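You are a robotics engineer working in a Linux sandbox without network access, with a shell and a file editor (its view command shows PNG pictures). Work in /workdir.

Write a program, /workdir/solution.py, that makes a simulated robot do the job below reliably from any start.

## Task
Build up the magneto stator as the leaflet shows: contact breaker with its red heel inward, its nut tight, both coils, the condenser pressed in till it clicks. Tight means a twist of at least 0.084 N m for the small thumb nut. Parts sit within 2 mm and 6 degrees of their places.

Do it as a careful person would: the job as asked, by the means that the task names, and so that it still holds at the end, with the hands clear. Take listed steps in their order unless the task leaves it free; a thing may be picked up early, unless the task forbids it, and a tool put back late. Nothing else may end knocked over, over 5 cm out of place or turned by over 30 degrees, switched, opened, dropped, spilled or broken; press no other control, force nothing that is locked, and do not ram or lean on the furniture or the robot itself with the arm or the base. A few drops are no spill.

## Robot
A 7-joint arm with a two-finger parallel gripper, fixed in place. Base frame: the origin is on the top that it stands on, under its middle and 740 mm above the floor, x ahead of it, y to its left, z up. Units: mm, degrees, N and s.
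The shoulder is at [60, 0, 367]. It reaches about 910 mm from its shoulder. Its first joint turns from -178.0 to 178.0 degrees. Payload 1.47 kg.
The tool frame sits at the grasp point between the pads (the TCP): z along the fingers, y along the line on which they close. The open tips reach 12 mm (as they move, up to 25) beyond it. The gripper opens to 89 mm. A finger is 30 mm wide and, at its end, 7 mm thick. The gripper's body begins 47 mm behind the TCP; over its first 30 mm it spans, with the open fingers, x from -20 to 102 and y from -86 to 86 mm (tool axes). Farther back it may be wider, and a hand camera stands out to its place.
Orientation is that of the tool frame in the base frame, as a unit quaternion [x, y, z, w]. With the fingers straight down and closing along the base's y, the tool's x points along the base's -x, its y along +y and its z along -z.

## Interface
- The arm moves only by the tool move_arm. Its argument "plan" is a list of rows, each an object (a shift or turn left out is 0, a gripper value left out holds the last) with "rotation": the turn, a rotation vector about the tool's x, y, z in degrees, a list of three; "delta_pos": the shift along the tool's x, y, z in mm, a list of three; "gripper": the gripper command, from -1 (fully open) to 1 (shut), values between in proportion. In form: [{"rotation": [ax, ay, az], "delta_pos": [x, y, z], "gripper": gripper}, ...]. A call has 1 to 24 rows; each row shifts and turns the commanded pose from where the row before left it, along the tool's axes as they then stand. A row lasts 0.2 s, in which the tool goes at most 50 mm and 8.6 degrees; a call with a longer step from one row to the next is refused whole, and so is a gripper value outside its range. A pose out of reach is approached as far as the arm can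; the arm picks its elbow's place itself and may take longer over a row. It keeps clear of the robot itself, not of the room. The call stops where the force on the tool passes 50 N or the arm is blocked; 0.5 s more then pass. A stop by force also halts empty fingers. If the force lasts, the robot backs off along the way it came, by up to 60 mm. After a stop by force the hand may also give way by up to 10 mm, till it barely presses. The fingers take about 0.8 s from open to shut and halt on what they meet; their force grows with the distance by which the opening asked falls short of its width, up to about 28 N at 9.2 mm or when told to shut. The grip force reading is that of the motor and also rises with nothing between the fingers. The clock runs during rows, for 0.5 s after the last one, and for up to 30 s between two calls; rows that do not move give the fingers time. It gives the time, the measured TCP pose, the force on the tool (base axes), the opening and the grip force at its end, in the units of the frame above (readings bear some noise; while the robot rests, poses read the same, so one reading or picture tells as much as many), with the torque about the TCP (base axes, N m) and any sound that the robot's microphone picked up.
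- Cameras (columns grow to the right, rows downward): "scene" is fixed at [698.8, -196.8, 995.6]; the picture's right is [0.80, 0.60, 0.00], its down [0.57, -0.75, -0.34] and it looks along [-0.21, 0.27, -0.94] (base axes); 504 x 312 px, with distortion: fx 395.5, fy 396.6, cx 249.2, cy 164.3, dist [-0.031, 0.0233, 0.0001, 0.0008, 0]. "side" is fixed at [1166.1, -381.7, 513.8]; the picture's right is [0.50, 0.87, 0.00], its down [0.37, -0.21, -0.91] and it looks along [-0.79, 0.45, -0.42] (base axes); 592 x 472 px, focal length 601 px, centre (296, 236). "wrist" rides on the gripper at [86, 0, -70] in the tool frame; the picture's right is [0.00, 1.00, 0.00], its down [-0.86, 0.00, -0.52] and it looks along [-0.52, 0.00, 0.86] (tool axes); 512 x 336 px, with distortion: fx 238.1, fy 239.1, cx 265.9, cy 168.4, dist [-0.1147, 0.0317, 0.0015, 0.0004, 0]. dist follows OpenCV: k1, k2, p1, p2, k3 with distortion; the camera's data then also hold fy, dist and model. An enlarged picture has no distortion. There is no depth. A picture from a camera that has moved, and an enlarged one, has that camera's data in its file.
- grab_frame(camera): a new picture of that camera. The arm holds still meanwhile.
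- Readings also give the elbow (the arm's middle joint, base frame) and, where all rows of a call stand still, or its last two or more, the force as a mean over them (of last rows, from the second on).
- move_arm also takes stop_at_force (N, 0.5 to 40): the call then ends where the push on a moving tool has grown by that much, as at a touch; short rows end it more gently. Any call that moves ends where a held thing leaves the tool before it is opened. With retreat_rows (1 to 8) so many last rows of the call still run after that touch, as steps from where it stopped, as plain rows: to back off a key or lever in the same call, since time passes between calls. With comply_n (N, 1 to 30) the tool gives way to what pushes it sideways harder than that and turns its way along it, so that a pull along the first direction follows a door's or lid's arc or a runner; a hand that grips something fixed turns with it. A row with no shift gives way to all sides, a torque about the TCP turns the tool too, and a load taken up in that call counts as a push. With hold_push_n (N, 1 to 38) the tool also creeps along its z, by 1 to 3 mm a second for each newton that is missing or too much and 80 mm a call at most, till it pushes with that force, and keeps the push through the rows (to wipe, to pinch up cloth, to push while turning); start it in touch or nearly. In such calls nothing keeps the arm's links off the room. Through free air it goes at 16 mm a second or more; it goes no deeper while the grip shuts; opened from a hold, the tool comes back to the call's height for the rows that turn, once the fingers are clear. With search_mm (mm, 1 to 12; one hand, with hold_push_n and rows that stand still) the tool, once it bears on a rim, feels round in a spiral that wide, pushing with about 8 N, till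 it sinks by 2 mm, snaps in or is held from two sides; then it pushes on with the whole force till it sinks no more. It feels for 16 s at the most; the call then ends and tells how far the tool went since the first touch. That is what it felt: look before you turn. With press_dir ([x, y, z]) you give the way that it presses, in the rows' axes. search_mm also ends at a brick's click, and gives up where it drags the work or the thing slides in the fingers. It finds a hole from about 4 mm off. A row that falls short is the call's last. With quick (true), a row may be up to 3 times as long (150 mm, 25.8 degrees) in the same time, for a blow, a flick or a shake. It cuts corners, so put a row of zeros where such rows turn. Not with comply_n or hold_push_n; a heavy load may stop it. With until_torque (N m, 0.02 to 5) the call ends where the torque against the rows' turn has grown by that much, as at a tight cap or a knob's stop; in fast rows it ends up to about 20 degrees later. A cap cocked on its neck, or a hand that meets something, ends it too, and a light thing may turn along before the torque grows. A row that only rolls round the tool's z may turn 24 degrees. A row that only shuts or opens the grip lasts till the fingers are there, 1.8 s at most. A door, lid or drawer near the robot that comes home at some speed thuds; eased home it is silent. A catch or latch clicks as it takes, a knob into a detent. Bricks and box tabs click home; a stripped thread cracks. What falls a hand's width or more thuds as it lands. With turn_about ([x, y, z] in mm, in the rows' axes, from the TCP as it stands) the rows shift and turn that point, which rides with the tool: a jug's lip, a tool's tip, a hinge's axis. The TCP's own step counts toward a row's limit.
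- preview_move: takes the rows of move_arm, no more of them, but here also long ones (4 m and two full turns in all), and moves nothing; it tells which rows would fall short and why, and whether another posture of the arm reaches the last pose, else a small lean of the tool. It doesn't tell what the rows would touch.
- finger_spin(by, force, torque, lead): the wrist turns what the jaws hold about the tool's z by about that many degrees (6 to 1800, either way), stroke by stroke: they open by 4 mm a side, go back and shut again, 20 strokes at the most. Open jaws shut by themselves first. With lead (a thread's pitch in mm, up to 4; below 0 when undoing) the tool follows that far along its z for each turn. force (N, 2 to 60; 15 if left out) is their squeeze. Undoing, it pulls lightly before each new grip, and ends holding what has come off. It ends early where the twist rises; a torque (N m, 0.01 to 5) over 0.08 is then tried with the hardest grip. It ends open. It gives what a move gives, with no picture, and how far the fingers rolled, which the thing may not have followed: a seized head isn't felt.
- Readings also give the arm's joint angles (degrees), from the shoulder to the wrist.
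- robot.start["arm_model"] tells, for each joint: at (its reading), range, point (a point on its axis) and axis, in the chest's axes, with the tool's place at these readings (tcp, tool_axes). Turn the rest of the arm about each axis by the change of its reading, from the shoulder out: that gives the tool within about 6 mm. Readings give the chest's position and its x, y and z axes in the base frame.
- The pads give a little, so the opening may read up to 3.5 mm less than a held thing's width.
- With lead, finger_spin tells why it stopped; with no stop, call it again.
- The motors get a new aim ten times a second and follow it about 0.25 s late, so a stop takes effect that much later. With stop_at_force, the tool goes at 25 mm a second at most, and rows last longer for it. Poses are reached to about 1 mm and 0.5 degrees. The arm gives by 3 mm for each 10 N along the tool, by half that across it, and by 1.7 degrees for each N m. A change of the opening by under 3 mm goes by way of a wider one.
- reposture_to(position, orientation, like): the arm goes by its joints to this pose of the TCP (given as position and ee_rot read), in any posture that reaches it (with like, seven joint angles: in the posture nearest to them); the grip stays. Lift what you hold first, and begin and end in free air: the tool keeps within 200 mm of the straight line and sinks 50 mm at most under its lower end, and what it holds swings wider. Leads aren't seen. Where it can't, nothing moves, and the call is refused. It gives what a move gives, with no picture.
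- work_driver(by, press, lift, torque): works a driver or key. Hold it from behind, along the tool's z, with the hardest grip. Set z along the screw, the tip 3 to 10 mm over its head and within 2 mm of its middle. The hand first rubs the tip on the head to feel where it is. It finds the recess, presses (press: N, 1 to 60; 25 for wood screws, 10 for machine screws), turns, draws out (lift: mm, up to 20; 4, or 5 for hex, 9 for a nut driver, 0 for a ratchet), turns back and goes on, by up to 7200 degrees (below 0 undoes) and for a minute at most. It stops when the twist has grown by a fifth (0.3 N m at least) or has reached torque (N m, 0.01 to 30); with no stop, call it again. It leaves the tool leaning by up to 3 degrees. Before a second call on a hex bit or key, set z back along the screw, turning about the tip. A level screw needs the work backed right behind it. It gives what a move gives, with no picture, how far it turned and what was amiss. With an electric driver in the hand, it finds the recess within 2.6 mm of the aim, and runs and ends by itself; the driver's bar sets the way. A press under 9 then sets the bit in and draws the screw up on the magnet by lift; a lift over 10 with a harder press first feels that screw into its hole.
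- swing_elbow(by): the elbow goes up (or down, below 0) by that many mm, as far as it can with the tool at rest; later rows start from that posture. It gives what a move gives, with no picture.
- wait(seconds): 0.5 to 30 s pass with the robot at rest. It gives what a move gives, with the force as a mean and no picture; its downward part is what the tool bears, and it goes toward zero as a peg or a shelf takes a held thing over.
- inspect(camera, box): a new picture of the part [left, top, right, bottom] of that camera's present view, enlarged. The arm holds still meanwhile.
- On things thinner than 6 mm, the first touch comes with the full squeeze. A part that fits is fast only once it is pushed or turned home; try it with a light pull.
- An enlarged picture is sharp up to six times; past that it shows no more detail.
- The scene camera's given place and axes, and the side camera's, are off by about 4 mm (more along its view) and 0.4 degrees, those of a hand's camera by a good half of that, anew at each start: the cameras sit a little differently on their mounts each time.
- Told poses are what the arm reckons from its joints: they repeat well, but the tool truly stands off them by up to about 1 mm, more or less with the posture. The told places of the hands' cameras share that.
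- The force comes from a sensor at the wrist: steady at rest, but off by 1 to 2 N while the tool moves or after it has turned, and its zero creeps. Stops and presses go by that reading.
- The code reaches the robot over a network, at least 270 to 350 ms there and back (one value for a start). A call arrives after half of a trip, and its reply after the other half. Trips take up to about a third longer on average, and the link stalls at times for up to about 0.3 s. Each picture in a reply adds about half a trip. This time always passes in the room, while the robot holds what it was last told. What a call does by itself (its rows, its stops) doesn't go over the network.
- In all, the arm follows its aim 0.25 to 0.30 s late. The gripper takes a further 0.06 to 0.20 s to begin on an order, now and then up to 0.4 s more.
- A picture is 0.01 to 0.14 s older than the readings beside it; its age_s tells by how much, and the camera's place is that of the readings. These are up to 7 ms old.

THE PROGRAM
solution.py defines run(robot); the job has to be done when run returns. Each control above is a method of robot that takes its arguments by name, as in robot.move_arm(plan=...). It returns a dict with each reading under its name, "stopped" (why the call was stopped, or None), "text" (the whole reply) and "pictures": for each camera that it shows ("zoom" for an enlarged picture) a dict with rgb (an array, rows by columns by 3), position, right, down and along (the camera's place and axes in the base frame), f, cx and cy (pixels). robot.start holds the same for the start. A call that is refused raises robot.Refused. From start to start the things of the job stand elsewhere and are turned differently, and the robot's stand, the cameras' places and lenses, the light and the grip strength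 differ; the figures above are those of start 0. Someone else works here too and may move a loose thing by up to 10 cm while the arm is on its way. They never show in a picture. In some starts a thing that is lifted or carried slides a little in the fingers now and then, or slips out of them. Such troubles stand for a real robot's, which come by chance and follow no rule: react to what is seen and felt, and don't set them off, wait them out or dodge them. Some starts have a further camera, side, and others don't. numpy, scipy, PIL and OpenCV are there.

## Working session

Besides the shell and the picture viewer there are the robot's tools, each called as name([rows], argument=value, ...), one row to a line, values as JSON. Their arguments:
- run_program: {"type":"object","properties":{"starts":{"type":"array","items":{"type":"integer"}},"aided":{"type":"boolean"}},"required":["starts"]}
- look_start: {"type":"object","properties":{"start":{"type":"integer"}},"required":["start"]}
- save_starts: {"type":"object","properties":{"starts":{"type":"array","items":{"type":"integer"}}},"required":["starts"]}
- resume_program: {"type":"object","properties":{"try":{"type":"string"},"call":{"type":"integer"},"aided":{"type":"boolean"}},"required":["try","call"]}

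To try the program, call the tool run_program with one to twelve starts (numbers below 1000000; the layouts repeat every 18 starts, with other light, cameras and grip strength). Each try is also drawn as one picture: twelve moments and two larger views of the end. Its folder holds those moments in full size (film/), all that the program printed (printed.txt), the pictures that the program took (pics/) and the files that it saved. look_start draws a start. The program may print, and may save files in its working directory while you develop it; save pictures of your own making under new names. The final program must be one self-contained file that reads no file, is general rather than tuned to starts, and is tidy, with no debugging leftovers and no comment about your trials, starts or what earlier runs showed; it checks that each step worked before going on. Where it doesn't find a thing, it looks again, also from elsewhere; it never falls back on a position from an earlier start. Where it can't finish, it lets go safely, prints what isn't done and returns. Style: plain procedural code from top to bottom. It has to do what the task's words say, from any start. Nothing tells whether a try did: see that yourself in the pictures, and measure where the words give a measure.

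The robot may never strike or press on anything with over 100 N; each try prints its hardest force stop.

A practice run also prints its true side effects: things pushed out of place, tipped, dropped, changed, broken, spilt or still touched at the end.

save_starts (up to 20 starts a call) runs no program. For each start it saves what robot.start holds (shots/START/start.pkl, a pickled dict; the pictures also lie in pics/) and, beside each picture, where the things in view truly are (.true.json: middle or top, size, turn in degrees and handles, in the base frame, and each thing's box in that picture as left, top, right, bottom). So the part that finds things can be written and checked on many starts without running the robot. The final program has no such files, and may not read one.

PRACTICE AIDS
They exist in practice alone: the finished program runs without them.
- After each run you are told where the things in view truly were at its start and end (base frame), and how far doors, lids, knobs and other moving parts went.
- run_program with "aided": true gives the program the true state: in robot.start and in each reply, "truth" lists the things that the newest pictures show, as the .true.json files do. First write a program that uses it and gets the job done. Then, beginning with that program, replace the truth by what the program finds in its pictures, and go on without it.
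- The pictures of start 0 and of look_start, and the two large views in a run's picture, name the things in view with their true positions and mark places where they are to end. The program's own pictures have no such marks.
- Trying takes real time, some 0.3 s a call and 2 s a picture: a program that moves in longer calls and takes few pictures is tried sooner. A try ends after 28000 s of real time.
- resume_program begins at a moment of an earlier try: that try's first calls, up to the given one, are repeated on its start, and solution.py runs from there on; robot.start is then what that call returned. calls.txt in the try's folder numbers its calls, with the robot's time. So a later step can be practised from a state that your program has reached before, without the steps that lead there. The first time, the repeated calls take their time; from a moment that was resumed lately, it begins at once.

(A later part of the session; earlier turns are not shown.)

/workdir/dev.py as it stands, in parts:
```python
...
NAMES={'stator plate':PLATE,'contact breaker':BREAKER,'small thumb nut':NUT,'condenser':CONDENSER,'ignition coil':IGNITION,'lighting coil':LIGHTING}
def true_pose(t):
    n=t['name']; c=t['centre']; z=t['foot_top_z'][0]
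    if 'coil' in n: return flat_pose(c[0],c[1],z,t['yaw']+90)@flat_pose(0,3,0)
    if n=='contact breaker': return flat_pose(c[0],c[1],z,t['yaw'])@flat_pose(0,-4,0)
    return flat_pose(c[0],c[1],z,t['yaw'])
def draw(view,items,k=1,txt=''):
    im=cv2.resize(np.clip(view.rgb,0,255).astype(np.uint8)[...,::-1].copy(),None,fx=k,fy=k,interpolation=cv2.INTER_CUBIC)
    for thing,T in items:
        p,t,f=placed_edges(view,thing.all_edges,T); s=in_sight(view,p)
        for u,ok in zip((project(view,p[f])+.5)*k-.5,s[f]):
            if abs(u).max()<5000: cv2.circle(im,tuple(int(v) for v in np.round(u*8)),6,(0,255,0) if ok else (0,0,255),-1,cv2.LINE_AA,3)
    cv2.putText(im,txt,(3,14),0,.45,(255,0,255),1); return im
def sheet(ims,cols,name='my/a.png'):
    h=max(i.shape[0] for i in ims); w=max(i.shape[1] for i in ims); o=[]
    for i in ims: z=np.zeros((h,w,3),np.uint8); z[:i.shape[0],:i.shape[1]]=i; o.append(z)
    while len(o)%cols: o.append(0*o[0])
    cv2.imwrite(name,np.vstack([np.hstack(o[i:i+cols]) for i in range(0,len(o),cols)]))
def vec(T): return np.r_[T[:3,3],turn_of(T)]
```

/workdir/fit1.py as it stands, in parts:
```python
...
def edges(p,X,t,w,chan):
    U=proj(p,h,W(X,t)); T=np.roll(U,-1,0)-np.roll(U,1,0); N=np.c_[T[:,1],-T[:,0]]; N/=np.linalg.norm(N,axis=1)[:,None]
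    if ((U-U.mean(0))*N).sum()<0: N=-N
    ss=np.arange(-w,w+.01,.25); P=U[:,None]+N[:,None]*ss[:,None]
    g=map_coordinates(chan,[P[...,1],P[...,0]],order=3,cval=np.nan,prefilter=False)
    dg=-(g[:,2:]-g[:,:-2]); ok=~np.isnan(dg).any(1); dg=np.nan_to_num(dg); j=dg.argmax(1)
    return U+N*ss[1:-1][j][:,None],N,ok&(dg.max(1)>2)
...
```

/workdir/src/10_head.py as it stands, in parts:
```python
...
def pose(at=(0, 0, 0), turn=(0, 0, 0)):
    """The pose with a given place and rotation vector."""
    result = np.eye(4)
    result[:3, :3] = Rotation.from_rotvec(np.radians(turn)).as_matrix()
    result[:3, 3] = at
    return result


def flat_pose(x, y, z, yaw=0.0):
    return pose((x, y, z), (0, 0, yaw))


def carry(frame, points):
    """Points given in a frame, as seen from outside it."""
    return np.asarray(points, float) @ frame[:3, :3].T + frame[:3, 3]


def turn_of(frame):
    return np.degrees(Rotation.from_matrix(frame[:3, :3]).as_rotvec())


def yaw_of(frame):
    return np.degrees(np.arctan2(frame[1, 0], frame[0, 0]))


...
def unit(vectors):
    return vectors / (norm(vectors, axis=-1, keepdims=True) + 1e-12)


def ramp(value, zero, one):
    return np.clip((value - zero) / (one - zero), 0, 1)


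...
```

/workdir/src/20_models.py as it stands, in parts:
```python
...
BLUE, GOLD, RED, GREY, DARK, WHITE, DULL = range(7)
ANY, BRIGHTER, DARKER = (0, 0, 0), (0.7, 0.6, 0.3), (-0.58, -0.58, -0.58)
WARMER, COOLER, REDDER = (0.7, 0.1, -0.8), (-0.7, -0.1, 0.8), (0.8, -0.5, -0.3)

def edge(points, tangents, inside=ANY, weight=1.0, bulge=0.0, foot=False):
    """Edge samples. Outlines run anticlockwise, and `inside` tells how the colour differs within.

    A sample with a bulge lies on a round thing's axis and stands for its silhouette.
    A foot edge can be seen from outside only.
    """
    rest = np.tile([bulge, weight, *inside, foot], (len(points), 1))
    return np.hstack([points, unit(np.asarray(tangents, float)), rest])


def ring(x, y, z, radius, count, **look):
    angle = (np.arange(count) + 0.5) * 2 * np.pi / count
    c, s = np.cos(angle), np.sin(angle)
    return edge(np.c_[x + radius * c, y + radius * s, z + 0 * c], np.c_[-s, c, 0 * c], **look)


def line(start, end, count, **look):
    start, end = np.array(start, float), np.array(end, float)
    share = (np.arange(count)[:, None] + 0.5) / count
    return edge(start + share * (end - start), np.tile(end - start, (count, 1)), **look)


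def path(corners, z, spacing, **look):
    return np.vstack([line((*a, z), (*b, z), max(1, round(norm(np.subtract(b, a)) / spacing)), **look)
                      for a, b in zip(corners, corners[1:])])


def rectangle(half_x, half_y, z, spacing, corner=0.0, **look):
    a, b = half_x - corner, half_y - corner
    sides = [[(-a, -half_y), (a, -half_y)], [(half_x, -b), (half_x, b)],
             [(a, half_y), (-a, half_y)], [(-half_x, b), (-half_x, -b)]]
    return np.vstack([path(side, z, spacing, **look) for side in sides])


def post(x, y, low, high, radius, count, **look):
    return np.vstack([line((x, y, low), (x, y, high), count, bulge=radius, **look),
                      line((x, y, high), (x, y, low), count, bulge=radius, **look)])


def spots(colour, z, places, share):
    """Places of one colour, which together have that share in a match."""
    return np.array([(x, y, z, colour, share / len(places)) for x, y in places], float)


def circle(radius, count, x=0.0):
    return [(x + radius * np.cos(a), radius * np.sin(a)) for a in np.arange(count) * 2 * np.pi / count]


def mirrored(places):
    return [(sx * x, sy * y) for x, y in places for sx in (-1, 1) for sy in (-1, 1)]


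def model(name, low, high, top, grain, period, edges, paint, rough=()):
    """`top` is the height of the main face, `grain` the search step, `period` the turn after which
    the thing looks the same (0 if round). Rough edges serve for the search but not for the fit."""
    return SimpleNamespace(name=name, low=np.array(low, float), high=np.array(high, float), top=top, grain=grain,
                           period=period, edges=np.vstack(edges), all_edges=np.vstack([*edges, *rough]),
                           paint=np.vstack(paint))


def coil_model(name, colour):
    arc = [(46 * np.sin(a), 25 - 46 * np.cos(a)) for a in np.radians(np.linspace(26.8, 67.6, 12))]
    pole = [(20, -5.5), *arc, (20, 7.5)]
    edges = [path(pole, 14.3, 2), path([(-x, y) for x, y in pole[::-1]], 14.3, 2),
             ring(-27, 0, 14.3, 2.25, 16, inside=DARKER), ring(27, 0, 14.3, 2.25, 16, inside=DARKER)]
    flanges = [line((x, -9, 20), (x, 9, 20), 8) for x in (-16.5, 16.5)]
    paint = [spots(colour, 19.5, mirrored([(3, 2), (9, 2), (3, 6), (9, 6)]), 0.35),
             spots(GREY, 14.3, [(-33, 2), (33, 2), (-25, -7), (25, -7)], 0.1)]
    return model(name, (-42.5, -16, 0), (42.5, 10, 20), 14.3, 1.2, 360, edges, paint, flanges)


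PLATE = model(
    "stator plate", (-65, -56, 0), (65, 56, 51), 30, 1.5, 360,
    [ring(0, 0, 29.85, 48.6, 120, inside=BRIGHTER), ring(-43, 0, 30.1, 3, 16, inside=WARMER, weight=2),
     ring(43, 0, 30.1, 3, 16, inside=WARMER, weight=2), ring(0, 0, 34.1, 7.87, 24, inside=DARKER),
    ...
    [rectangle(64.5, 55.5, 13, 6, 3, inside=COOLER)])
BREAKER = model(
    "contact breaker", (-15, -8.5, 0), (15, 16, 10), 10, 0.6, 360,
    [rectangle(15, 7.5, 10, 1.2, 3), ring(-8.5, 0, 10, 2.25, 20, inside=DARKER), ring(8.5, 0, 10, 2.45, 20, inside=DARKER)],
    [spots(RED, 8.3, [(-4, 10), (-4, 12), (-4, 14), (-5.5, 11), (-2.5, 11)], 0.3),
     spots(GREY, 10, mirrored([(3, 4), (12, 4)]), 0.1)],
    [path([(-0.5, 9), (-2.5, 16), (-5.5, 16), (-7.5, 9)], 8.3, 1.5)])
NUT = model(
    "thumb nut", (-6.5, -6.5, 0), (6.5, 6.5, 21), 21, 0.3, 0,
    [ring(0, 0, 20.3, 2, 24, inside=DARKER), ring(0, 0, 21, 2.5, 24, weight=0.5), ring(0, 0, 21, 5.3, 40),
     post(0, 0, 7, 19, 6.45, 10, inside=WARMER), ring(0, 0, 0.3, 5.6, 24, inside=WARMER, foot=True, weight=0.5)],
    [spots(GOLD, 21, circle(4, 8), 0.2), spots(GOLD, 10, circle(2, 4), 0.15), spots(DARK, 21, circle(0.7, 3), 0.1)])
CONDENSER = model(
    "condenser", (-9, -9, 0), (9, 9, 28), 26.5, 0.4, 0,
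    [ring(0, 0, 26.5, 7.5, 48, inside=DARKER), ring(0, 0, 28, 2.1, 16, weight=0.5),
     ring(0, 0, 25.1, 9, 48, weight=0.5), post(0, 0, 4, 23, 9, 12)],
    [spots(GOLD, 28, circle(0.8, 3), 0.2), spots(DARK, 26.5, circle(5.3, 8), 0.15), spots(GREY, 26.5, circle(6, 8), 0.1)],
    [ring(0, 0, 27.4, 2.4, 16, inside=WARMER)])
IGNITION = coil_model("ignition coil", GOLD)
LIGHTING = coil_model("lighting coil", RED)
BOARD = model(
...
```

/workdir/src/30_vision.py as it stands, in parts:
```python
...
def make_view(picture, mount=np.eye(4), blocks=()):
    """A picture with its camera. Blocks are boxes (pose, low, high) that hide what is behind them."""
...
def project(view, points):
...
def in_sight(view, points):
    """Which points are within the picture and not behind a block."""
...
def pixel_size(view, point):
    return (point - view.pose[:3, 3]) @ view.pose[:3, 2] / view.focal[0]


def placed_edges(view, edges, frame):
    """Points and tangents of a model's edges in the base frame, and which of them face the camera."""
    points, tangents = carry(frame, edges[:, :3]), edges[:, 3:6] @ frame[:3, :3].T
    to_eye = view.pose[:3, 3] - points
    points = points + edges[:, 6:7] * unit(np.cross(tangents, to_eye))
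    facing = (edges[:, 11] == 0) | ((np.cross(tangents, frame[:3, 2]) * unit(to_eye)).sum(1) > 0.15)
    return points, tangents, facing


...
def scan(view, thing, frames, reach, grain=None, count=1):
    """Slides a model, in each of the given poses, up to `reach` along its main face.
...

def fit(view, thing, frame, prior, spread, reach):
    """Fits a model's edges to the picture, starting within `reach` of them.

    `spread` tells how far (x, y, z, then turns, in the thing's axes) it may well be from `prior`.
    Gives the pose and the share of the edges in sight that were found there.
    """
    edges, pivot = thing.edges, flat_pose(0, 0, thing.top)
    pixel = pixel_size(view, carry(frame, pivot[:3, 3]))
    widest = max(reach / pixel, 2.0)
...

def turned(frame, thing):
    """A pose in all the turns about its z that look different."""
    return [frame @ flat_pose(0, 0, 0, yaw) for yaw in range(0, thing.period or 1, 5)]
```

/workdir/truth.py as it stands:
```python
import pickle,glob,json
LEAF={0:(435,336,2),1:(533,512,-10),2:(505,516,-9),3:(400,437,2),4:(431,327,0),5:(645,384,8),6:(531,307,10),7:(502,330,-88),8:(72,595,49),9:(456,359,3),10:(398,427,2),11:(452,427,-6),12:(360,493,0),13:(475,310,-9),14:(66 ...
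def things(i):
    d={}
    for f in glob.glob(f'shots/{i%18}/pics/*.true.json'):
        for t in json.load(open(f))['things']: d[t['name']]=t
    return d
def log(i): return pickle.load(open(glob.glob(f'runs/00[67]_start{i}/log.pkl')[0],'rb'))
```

View /workdir/my/a.png

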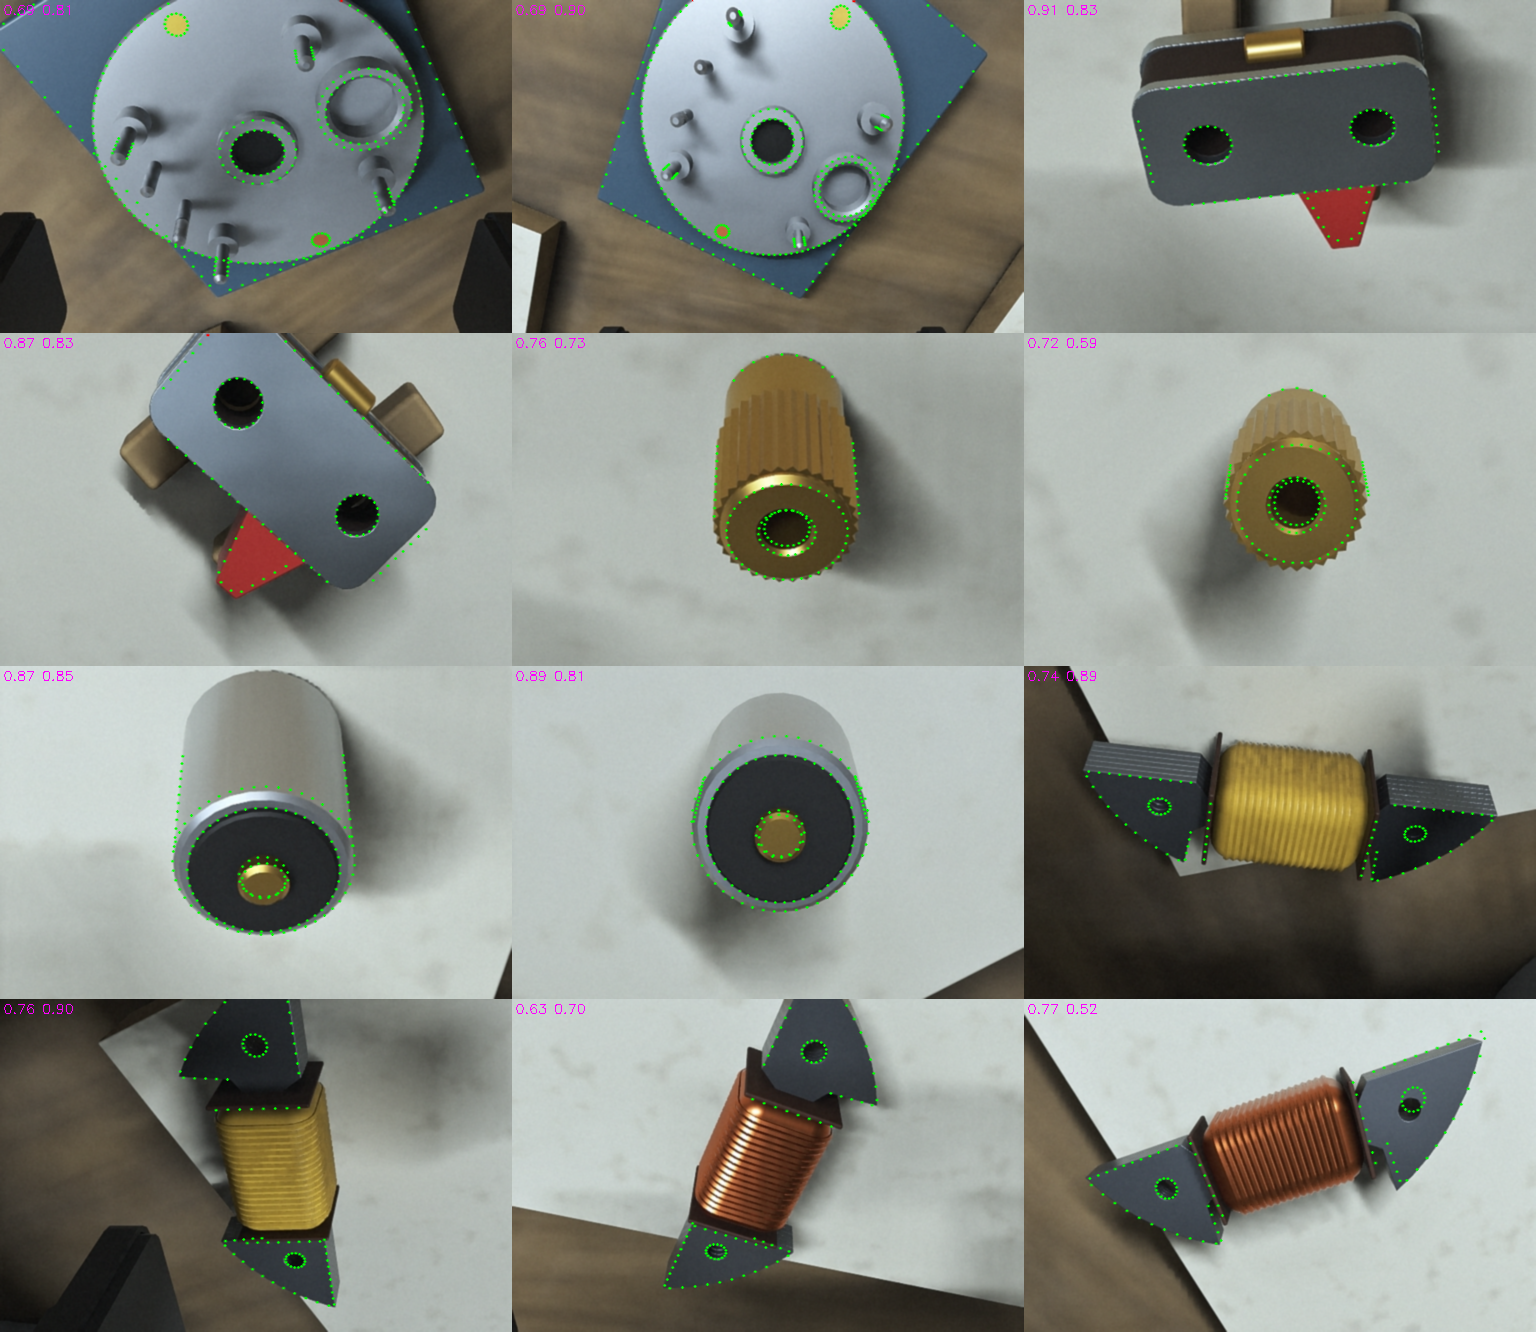

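```bash
cd /workdir && python3 - <<'E'
s=open('src/30_vision.py').read()
a=s.index('def fit('); b=s.index('def turned(')
s=s[:a]+'''def find_edges(view, edges, frame, width):
    """Looks across each edge in sight, about `width` pixels either way, for its place in the picture."""
    points, tangents, facing = placed_edges(view, edges, frame)
    use = facing & in_sight(view, points)
    if use.sum() < 12:
        return None
    points, tangents, inside = points[use], tangents[use], edges[use, 8:11]
    pixels = project(view, points)
    way = unit(project(view, points + 0.1 * tangents) - pixels)
    normals = np.c_[way[:, 1], -way[:, 0]]
    offsets = np.arange(-round(4 * width) - 3, round(4 * width) + 4) / 2
    places = pixels[:, None] + normals[:, None] * offsets[:, None]
    profile = sum(cv2.remap(view.rgb, (places + side * way[:, None]).astype(np.float32), None, cv2.INTER_LINEAR,
                            borderMode=cv2.BORDER_REPLICATE) for side in (-1, 0, 1)) / 3
    change = profile[:, 4:] - profile[:, :-4]
    signed = np.maximum((change * inside[:, None]).sum(2), 0)
    strength = np.where(inside.any(1)[:, None], signed, norm(change, axis=2)) / (profile.mean((1, 2))[:, None] + 30)
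    left, middle, right, offsets = strength[:, :-2], strength[:, 1:-1], strength[:, 2:], offsets[3:-3]
    trust = middle ** 2 / (middle ** 2 + 0.08 ** 2) * ((middle >= left) & (middle > right))
    pick = (np.arange(len(points)), (trust * middle ** 0.3 * np.exp(-0.5 * (offsets / width) ** 2)).argmax(1))
    bend = np.minimum(left[pick] - 2 * middle[pick] + right[pick], -1e-6)
    miss = offsets[pick[1]] + np.clip(0.25 * (left[pick] - right[pick]) / bend, -0.25, 0.25)
    return SimpleNamespace(use=use, points=points, pixels=pixels, normals=normals, miss=miss, trust=trust[pick])


def fit(view, thing, frame, prior, spread, reach):
    """Fits a model's edges to the picture, starting within `reach` of them.

    `spread` tells how far (x, y, z, then turns, in the thing's axes) it may well be from `prior`.
    Gives the share of the edges in sight that were found, and the pose.
    """
    pivot = flat_pose(0, 0, thing.top)
    pixel = pixel_size(view, carry(frame, pivot[:3, 3]))
    finest = max(1.5, 0.2 / pixel)
    stiffness = 1 / np.array(spread, float) ** 2
    for width in [*np.geomspace(max(reach / pixel, finest), finest, 5), finest, finest]:
        found = find_edges(view, thing.edges, frame, width)
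        if found is None:
            return 0.0, frame
        arms, axes = found.points - carry(frame, pivot[:3, 3]), frame[:3, :3].T
        motions = [*axes, *[np.cross(np.radians(axis), arms) for axis in axes]]
        slope = np.column_stack([((project(view, found.points + 0.01 * motion) - found.pixels) * found.normals).sum(1)
                                 for motion in motions]) / 0.01
        gap = inv(frame @ pivot) @ prior @ pivot
        pull, move, weight = stiffness * np.r_[gap[:3, 3], turn_of(gap)], np.zeros(6), thing.edges[found.use, 7]
        for _ in range(4):
            heed = weight * found.trust / (1 + ((found.miss - slope @ move) / (0.4 * width)) ** 2) * (1.2 / width) ** 2
            move = np.linalg.solve(slope.T * heed @ slope + np.diag(stiffness), slope.T * heed @ found.miss + pull)
        frame = frame @ pivot @ pose(move[:3], move[3:]) @ inv(pivot)
    near = abs(found.miss - slope @ move) < 0.75 * finest
    return float((weight * found.trust * near).sum() / weight.sum()), frame


'''+s[b:]
s=s.replace("facing = (edges[:, 11] == 0) | ((np.cross(tangents, frame[:3, 2]) * unit(to_eye)).sum(1) > 0.15)","facing = (edges[:, 11] == 0) | (edges[:, 11] * (np.cross(tangents, frame[:3, 2]) * unit(to_eye)).sum(1) > 0.1)")
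open('src/30_vision.py','w').write(s)
s=open('src/20_models.py').read()
s=s.replace("foot=False","half=0").replace("*inside, foot]","*inside, half]").replace("foot=True","half=NEAR").replace("    A foot edge can be seen from outside only.\n","    With `half`, an outline counts only on the side NEAR to the camera, or FAR from it.\n").replace("ANY, BRIGHTER","NEAR, FAR = 1, -1\nANY, BRIGHTER",1)
open('src/20_models.py','w').write(s)
E
cat > bundle.py <<'E'
from dev import *
from scipy.sparse import lil_matrix
def bundle(views,Ts,build,par,sig=None,widths=(1.,.6,.35,.25,.2),same=True,zs=.25):
    """views with initial poses; per-view pose is tied to a common pose"""
    names=list(par); x=np.array([par[k] for k in names],float); x0=x.copy(); T0=Ts[0]
    c=np.zeros(6); d=np.array([np.r_[(inv(T0)@T)[:3,3],turn_of(inv(T0)@T)] for T in Ts]); n=len(names)
    for w in widths:
        E=np.vstack(build(SimpleNamespace(**dict(zip(names,x)))))
        F=[find_edges(v,E,T0@pose(di[:3],di[3:]),max(1.5,w/pixel_size(v,T0[:3,3]))) for v,di in zip(views,d)]
        def f(z):
            E=np.vstack(build(SimpleNamespace(**dict(zip(names,z[:n]))))); r=[(z[:n]-x0)*.3]; cc=z[n:n+6]; r.append(cc*[0,0,0,30,30,0.01])
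            for i,(v,o) in enumerate(zip(views,F)):
                di=z[n+6+6*i:n+12+6*i]; p,_,_=placed_edges(v,E[o.use],T0@pose(di[:3],di[3:]))
                e=(((project(v,p)-o.pixels)*o.normals).sum(1)-o.miss)*pixel_size(v,T0[:3,3])/w*3
                r.append(np.sign(e)*np.sqrt(np.log1p(e*e))*np.sqrt(o.trust)); r.append((di-cc)/[.3,.3,zs,.15,.15,.15]*3)
            return np.concatenate(r)
        s=least_squares(f,np.r_[x,c,d.ravel()],max_nfev=8); x=s.x[:n]; c=s.x[n:n+6]; d=s.x[n+6:].reshape(-1,6)
    print(' '.join('%s=%.2f'%kv for kv in zip(names,x))); print(' common',vec(T0@pose(c[:3],c[3:])),'std',d.std(0))
    E=np.vstack(build(SimpleNamespace(**dict(zip(names,x)))))
    return SimpleNamespace(all_edges=E),[T0@pose(di[:3],di[3:]) for di in d]
def rrect(x,hx,hy,z,r,**k):
    e=rectangle(hx,hy,z,1.2,r,**k); e[:,0]+=x; return e
def fixed_path(cs,z,n,**k): return np.vstack([line((*a,z),(*b,z),n,**k) for a,b in zip(cs,cs[1:])])
def b_brk(p):
    return [fixed_path([(-11,p.y0),(12,p.y0)],10,18),fixed_path([(p.x1,-4.5),(p.x1,4.5)],10,8),fixed_path([(12,p.y1),(-11,p.y1)],10,18),fixed_path([(p.x0,4.5),(p.x0,-4.5)],10,8),
      ring(-8.5,0,10,p.ra,20,inside=DARKER),ring(8.5,0,10,p.rb,20,inside=DARKER),fixed_path([(p.hx+p.w0,9),(p.hx+p.w1,p.hy),(p.hx-p.w1,p.hy),(p.hx-p.w0,9)],p.hz,5)]
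def b_nut(p):
    return [ring(0,0,p.z1,p.r1,24,inside=DARKER,half=FAR),ring(0,0,21,p.r2,24),ring(0,0,21,p.r3,40),post(0,0,7,19,p.r4,10,inside=WARMER),ring(0,0,p.z5,p.r5,24,inside=WARMER,half=NEAR),post(0,0,1.5,4,p.r6,3,inside=WARMER)]
def b_con(p):
    return [ring(0,0,p.z1,p.r1,48,inside=DARKER,half=FAR),ring(0,0,26,p.r1,48,inside=DARKER,half=NEAR),ring(0,0,p.z2,p.r2,24,inside=WARMER,half=FAR),ring(0,0,p.z1,p.r2,24,inside=WARMER,half=NEAR),ring(0,0,26,p.r3,48),ring(0,0,p.z4,p.r4,48),post(0,0,4,23,p.r4,12),ring(0,0,p.z5,p.r4,32,half=NEAR)]
def b_coil(p):
    arc=[(p.R*np.sin(a),p.cy-p.R*np.cos(a)) for a in np.radians(np.linspace(28,66,13))]
    half=[fixed_path(arc,14.3,1),fixed_path([(41,p.y1),(21,p.y1)],14.3,10),fixed_path([(p.xa,-6.5),(p.xb,-14.5)],14.3,4),fixed_path([(41,p.y1),(21,p.y1)],p.zb,10,half=NEAR),fixed_path(arc,p.zb,1,half=NEAR)]
    oth=[]
    for e in half: e=e.copy(); e[:,0]*=-1; e[:,4]*=-1; oth.append(e)
    return half+oth+[ring(s*p.hx,0,14.3,p.r,16,inside=DARKER) for s in (-1,1)]+[line((s*p.fx,-9,p.fz),(s*p.fx,9,p.fz),8) for s in (-1,1)]
if __name__=='__main__':
  h=np.array([0.39,3.12,1.77,-0.12,-0.25,-0.27]); M=pose(h[:3],h[3:])
  L=pickle.load(open('runs/004_start0/log.pkl','rb')); TH=things(0); ims=[]
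  cp=dict(R=46,cy=25,y1=7.5,xa=20,xb=20.6,zb=5.8,hx=27,r=2.25,fx=16.5,fz=20)
  for n,b,par in [('contact breaker',b_brk,dict(y0=-7.5,y1=7.5,x0=-14.5,x1=15.5,ra=2.25,rb=2.45,hx=-4,w0=3.6,w1=1.5,hy=16.5,hz=8.3)),
    ('small thumb nut',b_nut,dict(z1=20.4,r1=2,r2=2.5,r3=5.3,r4=6.45,z5=.5,r5=5.7,r6=5.7)),
    ('condenser',b_con,dict(z1=26.8,r1=7.5,z2=27.8,r2=2.5,r3=8.3,z4=25.2,r4=9,z5=1.5)),('ignition coil',b_coil,cp),('lighting coil',b_coil,cp)]:
    m=NAMES[n]; T0=true_pose(TH[n]); V=[make_view(l['pic'],M) for l in L if l['tag']==n]; Ts=[]
    m2=SimpleNamespace(**vars(m)); m2.edges=m2.all_edges=np.vstack(b(SimpleNamespace(**par)))
    for v in V:
        s,T=scan(v,m2,[T0@flat_pose(0,0,0,a) for a in ((-2,-1,0,1,2) if m.period else (0,))],4,m.grain/2.5)[0]
        Ts.append(fit(v,m2,T,T,(20,20,.3,.1,.1,20 if m.period else .001),m.grain/2)[1])
    print(n); mm,Ts=bundle(V,Ts,b,par,widths=(.5,.35,.25,.2))
    for k in (0,3,4): ims.append(draw(V[k],[(mm,Ts[k])]))
  sheet(ims,3)
E
time python3 bundle.py
```

```text
contact breaker
y0=-7.42 y1=7.50 x0=-14.51 x1=15.38 ra=2.26 rb=2.46 hx=-3.95 w0=3.76 w1=1.48 hy=15.88 hz=9.56
 common [296.84  46.    26.45   0.01   0.01   9.45] std [0.12 0.21 0.08 0.03 0.02 0.02]
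small thumb nut
z1=20.57 r1=2.25 r2=2.66 r3=5.29 r4=6.58 z5=0.30 r5=5.83 r6=5.91
 common [295.22 122.8   19.29   0.02   0.04  -2.44] std [0.2  0.23 0.05 0.03 0.04 0.  ]
condenser
z1=26.67 r1=7.55 z2=28.61 r2=2.45 r3=8.45 z4=25.35 r4=9.05 z5=2.01
 common [646.77  71.34  17.78   0.12  -0.1  158.21] std [0.16 0.11 0.08 0.05 0.06 0.01]
ignition coil
R=45.67 cy=24.66 y1=7.66 xa=19.92 xb=20.70 zb=5.19 hx=26.88 r=2.22 fx=16.21 fz=20.06
 common [ 186.79  128.65   20.19   -0.07   -0.05 -112.1 ] std [0.16 0.13 0.08 0.02 0.04 0.04]
lighting coil
R=45.82 cy=24.84 y1=7.91 xa=20.06 xb=20.77 zb=5.30 hx=26.96 r=2.27 fx=16.48 fz=20.19
 common [ 750.76  147.69   18.7     0.02    0.04 -109.62] std [0.15 0.12 0.07 0.02 0.04 0.04]
real	0m17.286s
user	0m29.666s
sys	0m0.178s
```

View /workdir/my/a.png

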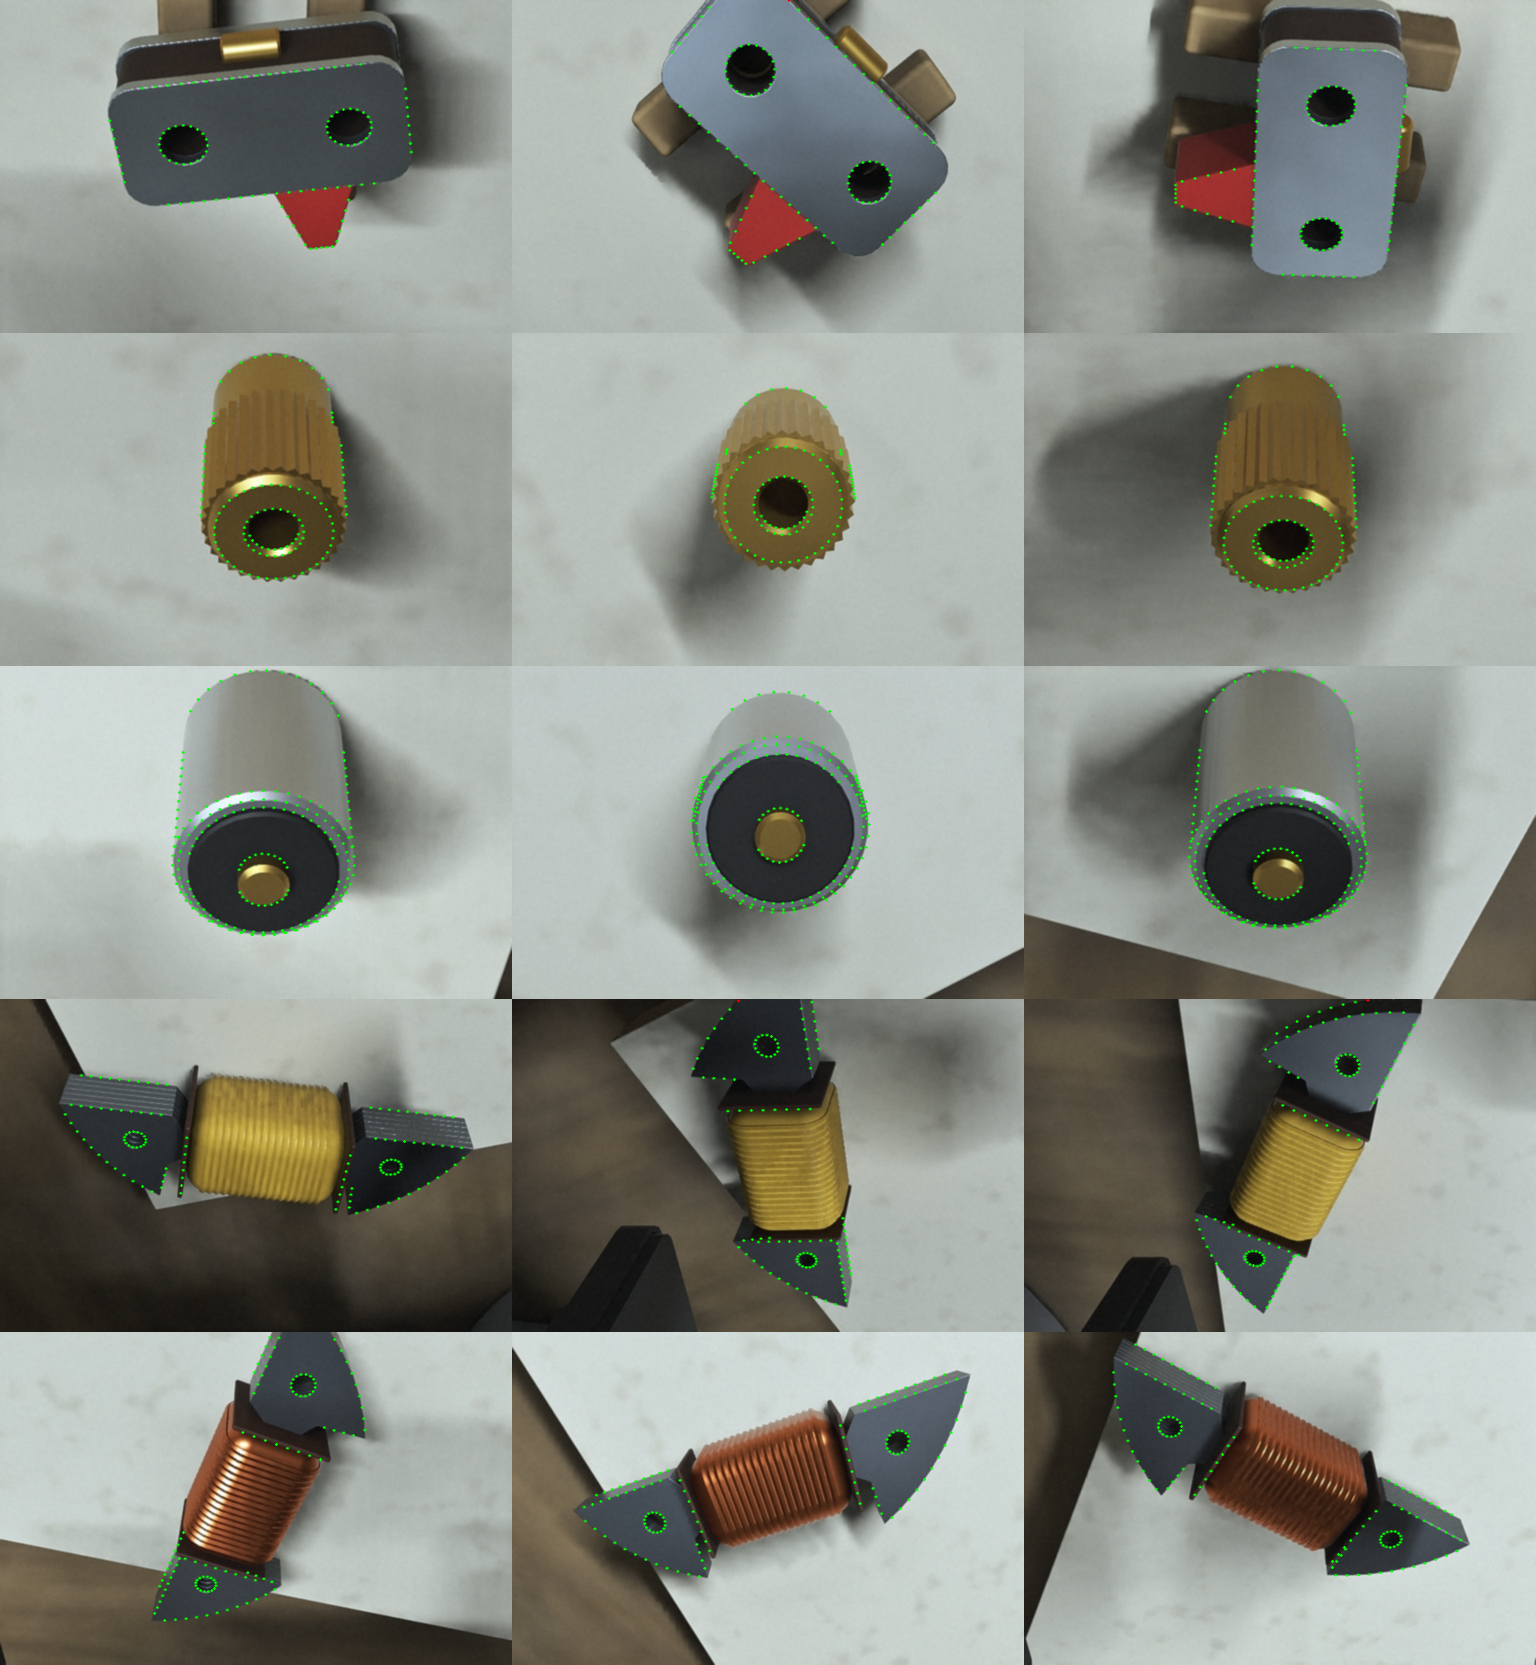

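```bash
cd /workdir && python3 - <<'E'
s=open('src/20_models.py').read()
a=s.index('def coil_model'); b=s.index('PLATE = model(')
s=s[:a]+'''def coil_model(name, colour):
    """The holes lie along x, and the straight side faces +y."""
    arc = [(46 * np.sin(a), 25 - 46 * np.cos(a)) for a in np.radians(np.linspace(26.8, 67.8, 12))]
    pole = [(20, -5.5), *arc, (20, 7.8)]
    edges = [ring(x, 0, 14.5, 2.25, 16, inside=DARKER, weight=1.5) for x in (-27, 27)]
    for outline in (pole, [(-x, y) for x, y in pole[::-1]]):
        edges += [path(outline, 14.5, 2), path(outline, 5.5, 3, half=NEAR, weight=0.5)]
    flanges = [line((x, -9, 20.3), (x, 9, 20.3), 8) for x in (-16.4, 16.4)]
    paint = [spots(colour, 19.5, mirrored([(3, 2), (9, 2), (3, 6), (9, 6)]), 0.35),
             spots(GREY, 14.5, [(-33, 2), (33, 2), (-25, -7), (25, -7)], 0.1)]
    return model(name, (-42.5, -16, 0), (42.5, 10, 20), 14.5, 1.2, 360, edges, paint, flanges)


'''+s[b:]
a=s.index('BREAKER = model('); b=s.index('IGNITION = coil')
s=s[:a]+'''BREAKER = model(
    "contact breaker", (-15, -8.5, 0), (15, 16, 10), 10, 0.6, 360,
    [rectangle(14.95, 7.46, 10, 1.2, 3), ring(-9, 0, 10, 2.25, 20, inside=DARKER), ring(8, 0, 10, 2.45, 20, inside=DARKER),
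     path([(-0.7, 9), (-3, 15.9), (-5.9, 15.9), (-8.2, 9)], 9.55, 1.5)],
    [spots(RED, 9.5, [(-4.5, 10), (-4.5, 12), (-4.5, 14), (-6, 11), (-3, 11)], 0.3),
     spots(GREY, 10, mirrored([(3, 4), (12, 4)]), 0.1)])
NUT = model(
    "thumb nut", (-6.5, -6.5, 0), (6.5, 6.5, 21), 21, 0.3, 0,
    [ring(0, 0, 20.57, 2.25, 24, inside=DARKER, half=FAR), ring(0, 0, 21, 2.66, 24), ring(0, 0, 21, 5.29, 40),
     post(0, 0, 7, 19, 6.58, 10, inside=WARMER), ring(0, 0, 0.3, 5.83, 24, inside=WARMER, half=NEAR)],
    [spots(GOLD, 21, circle(4, 8), 0.2), spots(GOLD, 10, circle(2, 4), 0.15), spots(DARK, 21, circle(0.7, 3), 0.1)])
CONDENSER = model(
    "condenser", (-9, -9, 0), (9, 9, 28), 25.6, 0.4, 0,
    [ring(0, 0, 25.62, 7.55, 48, inside=DARKER, half=FAR), ring(0, 0, 24.95, 7.55, 48, inside=DARKER, half=NEAR),
     ring(0, 0, 27.56, 2.45, 24, inside=WARMER, half=FAR), ring(0, 0, 25.62, 2.45, 24, inside=WARMER, half=NEAR),
     ring(0, 0, 24.95, 8.45, 32, weight=0.5, half=NEAR), ring(0, 0, 24.3, 9.05, 40, weight=0.5),
     post(0, 0, 3, 22, 9.05, 12), ring(0, 0, 0.96, 9.05, 32, half=NEAR)],
    [spots(GOLD, 28, circle(0.8, 3), 0.2), spots(DARK, 25.6, circle(5.3, 8), 0.15), spots(GREY, 25.6, circle(6, 8), 0.1)])
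'''+s[b:]
s+='''
# Where each part belongs on the plate, whose x points to the orange dot and whose y to the socket.
SEATS = {BREAKER.name: flat_pose(0, -31, 30), NUT.name: flat_pose(8, -31, 40), CONDENSER.name: flat_pose(0, 33, 30),
         IGNITION.name: flat_pose(-25, 0, 31, -90), LIGHTING.name: flat_pose(25, 0, 31, 90)}
# Each part's width between the pads, and the place on it for the middle of the finger tips.
GRIPS = {BREAKER.name: (24, (-2, 4, 2.5)), NUT.name: (13, (0, 0, 13)), CONDENSER.name: (18, (0, 0, 13)),
         IGNITION.name: (20, (0, 0, 6.5)), LIGHTING.name: (19, (0, 0, 6.5))}

'''
open('src/20_models.py','w').write(s)
s=open('src/30_vision.py').read()
a=s.index('def turned(')
s=s[:a]+'''def turned(frame, thing, yaws=None):
    """A pose in the given turns about its z, or in all that look different."""
    yaws = range(0, thing.period, 5) if yaws is None else yaws
    return [frame @ flat_pose(0, 0, 0, yaw) for yaw in (yaws if thing.period else [0])]


def sharpen(view, thing, rough, spread):
    """From a place that the search found to the fitted pose. Gives the share of edges found, and the pose."""
    frames = turned(rough, thing, (0, -1, 1, -2, 2, -3, 3))
    _, closer = scan(view, thing, frames, 2 * thing.grain, thing.grain / 2.5)[0]
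    return fit(view, thing, closer, closer, spread, thing.grain / 2)

'''
open('src/30_vision.py','w').write(s)
E
cat > src/40_arm.py <<'E'

# ---------------------------------------------------------------- the arm

# What is known in this run: the last reply, the commanded pose, where things lie, what is held.
now = SimpleNamespace()

DOWN = pose(turn=(180, 0, 0))
FULLY_OPEN = 88.8


class Trouble(Exception):
    """A step did not work, and may be tried again."""


def command(name, **arguments):
    now.reply = getattr(now.robot, name)(**arguments)
    return now.reply


def tool():
    """The measured pose of the tool."""
    frame = pose(now.reply["position"])
    frame[:3, :3] = Rotation.from_quat(now.reply["ee_rot"]).as_matrix()
    return frame


def raised(frame, height):
    return pose((0, 0, height)) @ frame


def tip_reach(opening):
    """How far the finger tips stand beyond the TCP."""
    return np.interp(opening, (0, 20, 31, 45, 60, 75, FULLY_OPEN), (24.5, 25, 24.5, 23, 20.5, 16.5, 12))


def glide(goal, step=40.0, **options):
    """Takes the tool straight to a pose in rows of at most `step`. Tells whether it got there unstopped."""
    way, turn = goal[:3, 3] - now.aim[:3, 3], turn_of(inv(now.aim) @ goal)
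    count = int(np.ceil(max(norm(way) / step, norm(turn) / 6, 1)))
    rows = [{"delta_pos": ((now.aim @ pose(turn=turn * i / count))[:3, :3].T @ way / count).tolist(),
             "rotation": (turn / count).tolist()} for i in range(count)]
    now.aim = goal
    for first in range(0, count, 24):
        if command("move_arm", plan=rows[first:first + 24], **options)["stopped"]:
            now.aim = tool()
            return False
    return True


def set_fingers(opening):
    """Opens to that width, or shuts with the full force at 0. Gives the opening reached."""
    command("move_arm", plan=[{"gripper": float(np.clip(1 - 2 * opening / FULLY_OPEN, -1, 1))}, {}, {}])
    return now.reply["opening"]


def chain(joints):
    """The tool's pose at these joint angles, and each joint's axis and a point on it."""
    arm, frame, axes, points = now.arm, now.chest, [], []
    for angle, axis, point in zip(joints - np.array(arm["at"]), unit(np.array(arm["axis"])), np.array(arm["point"])):
        axes.append(frame[:3, :3] @ axis)
        points.append(carry(frame, point))
        turn = np.eye(4)
        turn[:3, :3] = cv2.Rodrigues(np.radians(angle) * axis)[0]
        turn[:3, 3] = point - turn[:3, :3] @ point
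        frame = frame @ turn
    end = pose(arm["tcp"])
    end[:3, :3] = np.array(arm["tool_axes"]).T
    return frame @ end, np.array(axes), np.array(points)


def posture(goal):
    """Joint angles for a pose with the elbow up and no joint near its end, or None."""
    away = goal[:2, 3] - now.shoulder[:2]
    bearing, out = np.degrees(np.arctan2(away[1], away[0])), ramp(norm(away), 200, 700)
    free, ranges = [0, 1, 3, 4, 5, 6], np.array(now.arm["range"])
    for swivel in (0, 15, -15):
        joints = np.array([bearing, 55 * out, swivel, 165 - 95 * out, 0, 20 + 30 * out, bearing - yaw_of(goal)])
        for _ in range(20):
            frame, axes, points = chain(joints)
            error = np.r_[goal[:3, 3] - frame[:3, 3], 5 * turn_of(goal @ inv(frame))]
            if norm(error) < 0.5:
                break
            slope = np.hstack([np.radians(np.cross(axes, frame[:3, 3] - points)), 5 * axes])[free].T
            joints[free] += np.clip(np.linalg.solve(slope.T @ slope + 0.01 * np.eye(6), slope.T @ error), -20, 20)
        joints[6] = (joints[6] + 180) % 360 - 180
        within = (joints > ranges[:, 0] + 3) & (joints < ranges[:, 1] - 3)
        if norm(error) >= 0.5 or joints[3] < 40 or not within[:6].all():
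            return None
        if within[6]:
            return joints
    return None


# ---------------------------------------------------------------- keeping clear

def box_points(low, high, spacing):
    ticks = [np.linspace(a, b, int(np.ceil((b - a) / spacing)) + 1) for a, b in zip(low, high)]
    points = np.stack(np.meshgrid(*ticks), -1).reshape(-1, 3)
    return points[((points == low) | (points == high)).any(1)]


def finger_boxes(opening):
    """Both fingers, each as a thin tip, a thicker middle and its links, in the tool's axes."""
    tip, inner = tip_reach(opening), opening / 2
    boxes = []
    for thickness, low, high in ((8, tip - 5, tip), (13, -5, tip - 5), (18, -25, -5)):
        boxes += [(np.array([-15, inner, low]), np.array([15, inner + thickness, high])),
                  (np.array([-15, -inner - thickness, low]), np.array([15, -inner, high]))]
    return boxes


def hand_points(opening):
    links = 66 + max(0, opening - 31) * 0.35
    body = [((-15, -links, -60), (15, links, -33)), ((-27, -51, -100), (27, 51, -47)), ((-45, -51, -280), (45, 51, -100)),
            ((-57, -17, -120), (0, 17, -80)), ((20, -22, -125), (105, 22, -55))]
    return np.vstack([box_points(low, high, 6) for low, high in finger_boxes(opening)]
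                     + [box_points(low, high, 16) for low, high in body])


def obstacles(without=()):
    """Boxes as (pose, low, high, rounding about z, the gap to keep)."""
    base = np.eye(4)
    boxes = [(base, (-135, -130, 0), (135, 220, 100), 0, 8), (base, (60, 0, 0), (60, 0, 420), 65, 15),
             (base, (-100, 180, 0), (-100, 180, 1000), 40, 15)]
    for thing, frame in now.lies.values():
        if thing is LEAFLET:
            boxes.append((frame @ LEAFLET_FACE, (-215, -150, -60), (215, 155, 0), 0, 25))
        elif thing.name not in without:
            boxes.append((frame, thing.low, thing.high, 0, 5))
    return boxes


def crowding(points, boxes):
    """By how much the points fall short of the gap to keep, at the worst."""
    worst = 0.0
    for frame, low, high, rounding, gap in boxes:
        local = carry(inv(frame), points)
        outside = np.maximum(low - local, local - high)
        beside = norm(np.maximum(outside[:, :2], 0), axis=1) + np.minimum(outside[:, :2].max(1), 0) - rounding
        worst = max(worst, gap - np.maximum(beside, outside[:, 2]).min())
    return worst


def travel(goal):
    """Takes the tool through free air to a pose, over a higher way where the direct one is not clear."""
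    points, without = hand_points(now.reply["opening"]), ()
    if now.held:
        thing, in_hand = now.held
        points, without = np.vstack([points, carry(in_hand, box_points(thing.low, thing.high, 8))]), [thing.name]
    boxes = obstacles(without)
    allowed = 1 + max(crowding(carry(end, points), boxes) for end in (now.aim, goal))
    for height in (0, 40, 100, 180, 260):
        start, end = (frame @ pose((0, 0, -max(0, min(height, 340 - frame[2, 3])))) for frame in (now.aim, goal))
        first, last = posture(start) if height else np.array(now.reply["joint angles"]), posture(end)
        if first is None or last is None:
            continue
        way = [chain(first + share * (last - first))[0] for share in np.linspace(0, 1, 25)]
        if max(crowding(carry(frame, points), boxes) for frame in way) <= allowed:
            break
    else:
        raise Trouble("no clear way")
    if height and not glide(start):
        raise Trouble("stopped on the way up")
    try:
        command("reposture_to", position=end[:3, 3].tolist(), like=last.tolist(),
                orientation=Rotation.from_matrix(end[:3, :3]).as_quat().tolist())
    except now.robot.Refused as refusal:
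        raise Trouble(f"the arm refused to go there: {refusal}")
    now.aim = tool() if now.reply["stopped"] else end
    if now.reply["stopped"] or (height and not glide(goal)):
        raise Trouble("stopped on the way")

E
python3 - <<'E'
import os; os.chdir('/workdir')
s=open('src/20_models.py').read()
s=s.replace('''
# Where each part belongs''','''LEAFLET_FACE = pose((0, 67.4, 132.3), (63, 0, 0))
LEAFLET = model(
    "leaflet", (-210, 0, 0), (210, 193, 265), 0, 4.0, 360,
    [rectangle(210, 148, 0, 10, 4, inside=BRIGHTER)], [spots(WHITE, 0, [(0, 0)], 0.1)])

# Where each part belongs''')
open('src/20_models.py','w').write(s)
E
python3 - <<'E'
import os; os.chdir('/workdir')
exec(open('dev.py').read())
# the leaflet's face, rectified
ims=[]
for i in (0,5,7,8,12,17):
    x,y,a=LEAF[i]; T=flat_pose(x,y,0,a)@flat_pose(0,-96,0)@LEAFLET_FACE
    v=make_view(log(i)[0]['start']['pictures']['scene'])
    g=carry(T,np.dstack([*np.meshgrid(np.arange(-250,250.),-np.arange(-200,200.)),np.zeros((400,500))]))
    im=cv2.remap(v.rgb,project(v,g).astype(np.float32),None,1)[...,::-1].astype(np.uint8).copy()
    cv2.rectangle(im,(40,52),(460,348),(0,255,0),1); ims.append(im)
sheet(ims,3)
E
```

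```text
(no output)
```

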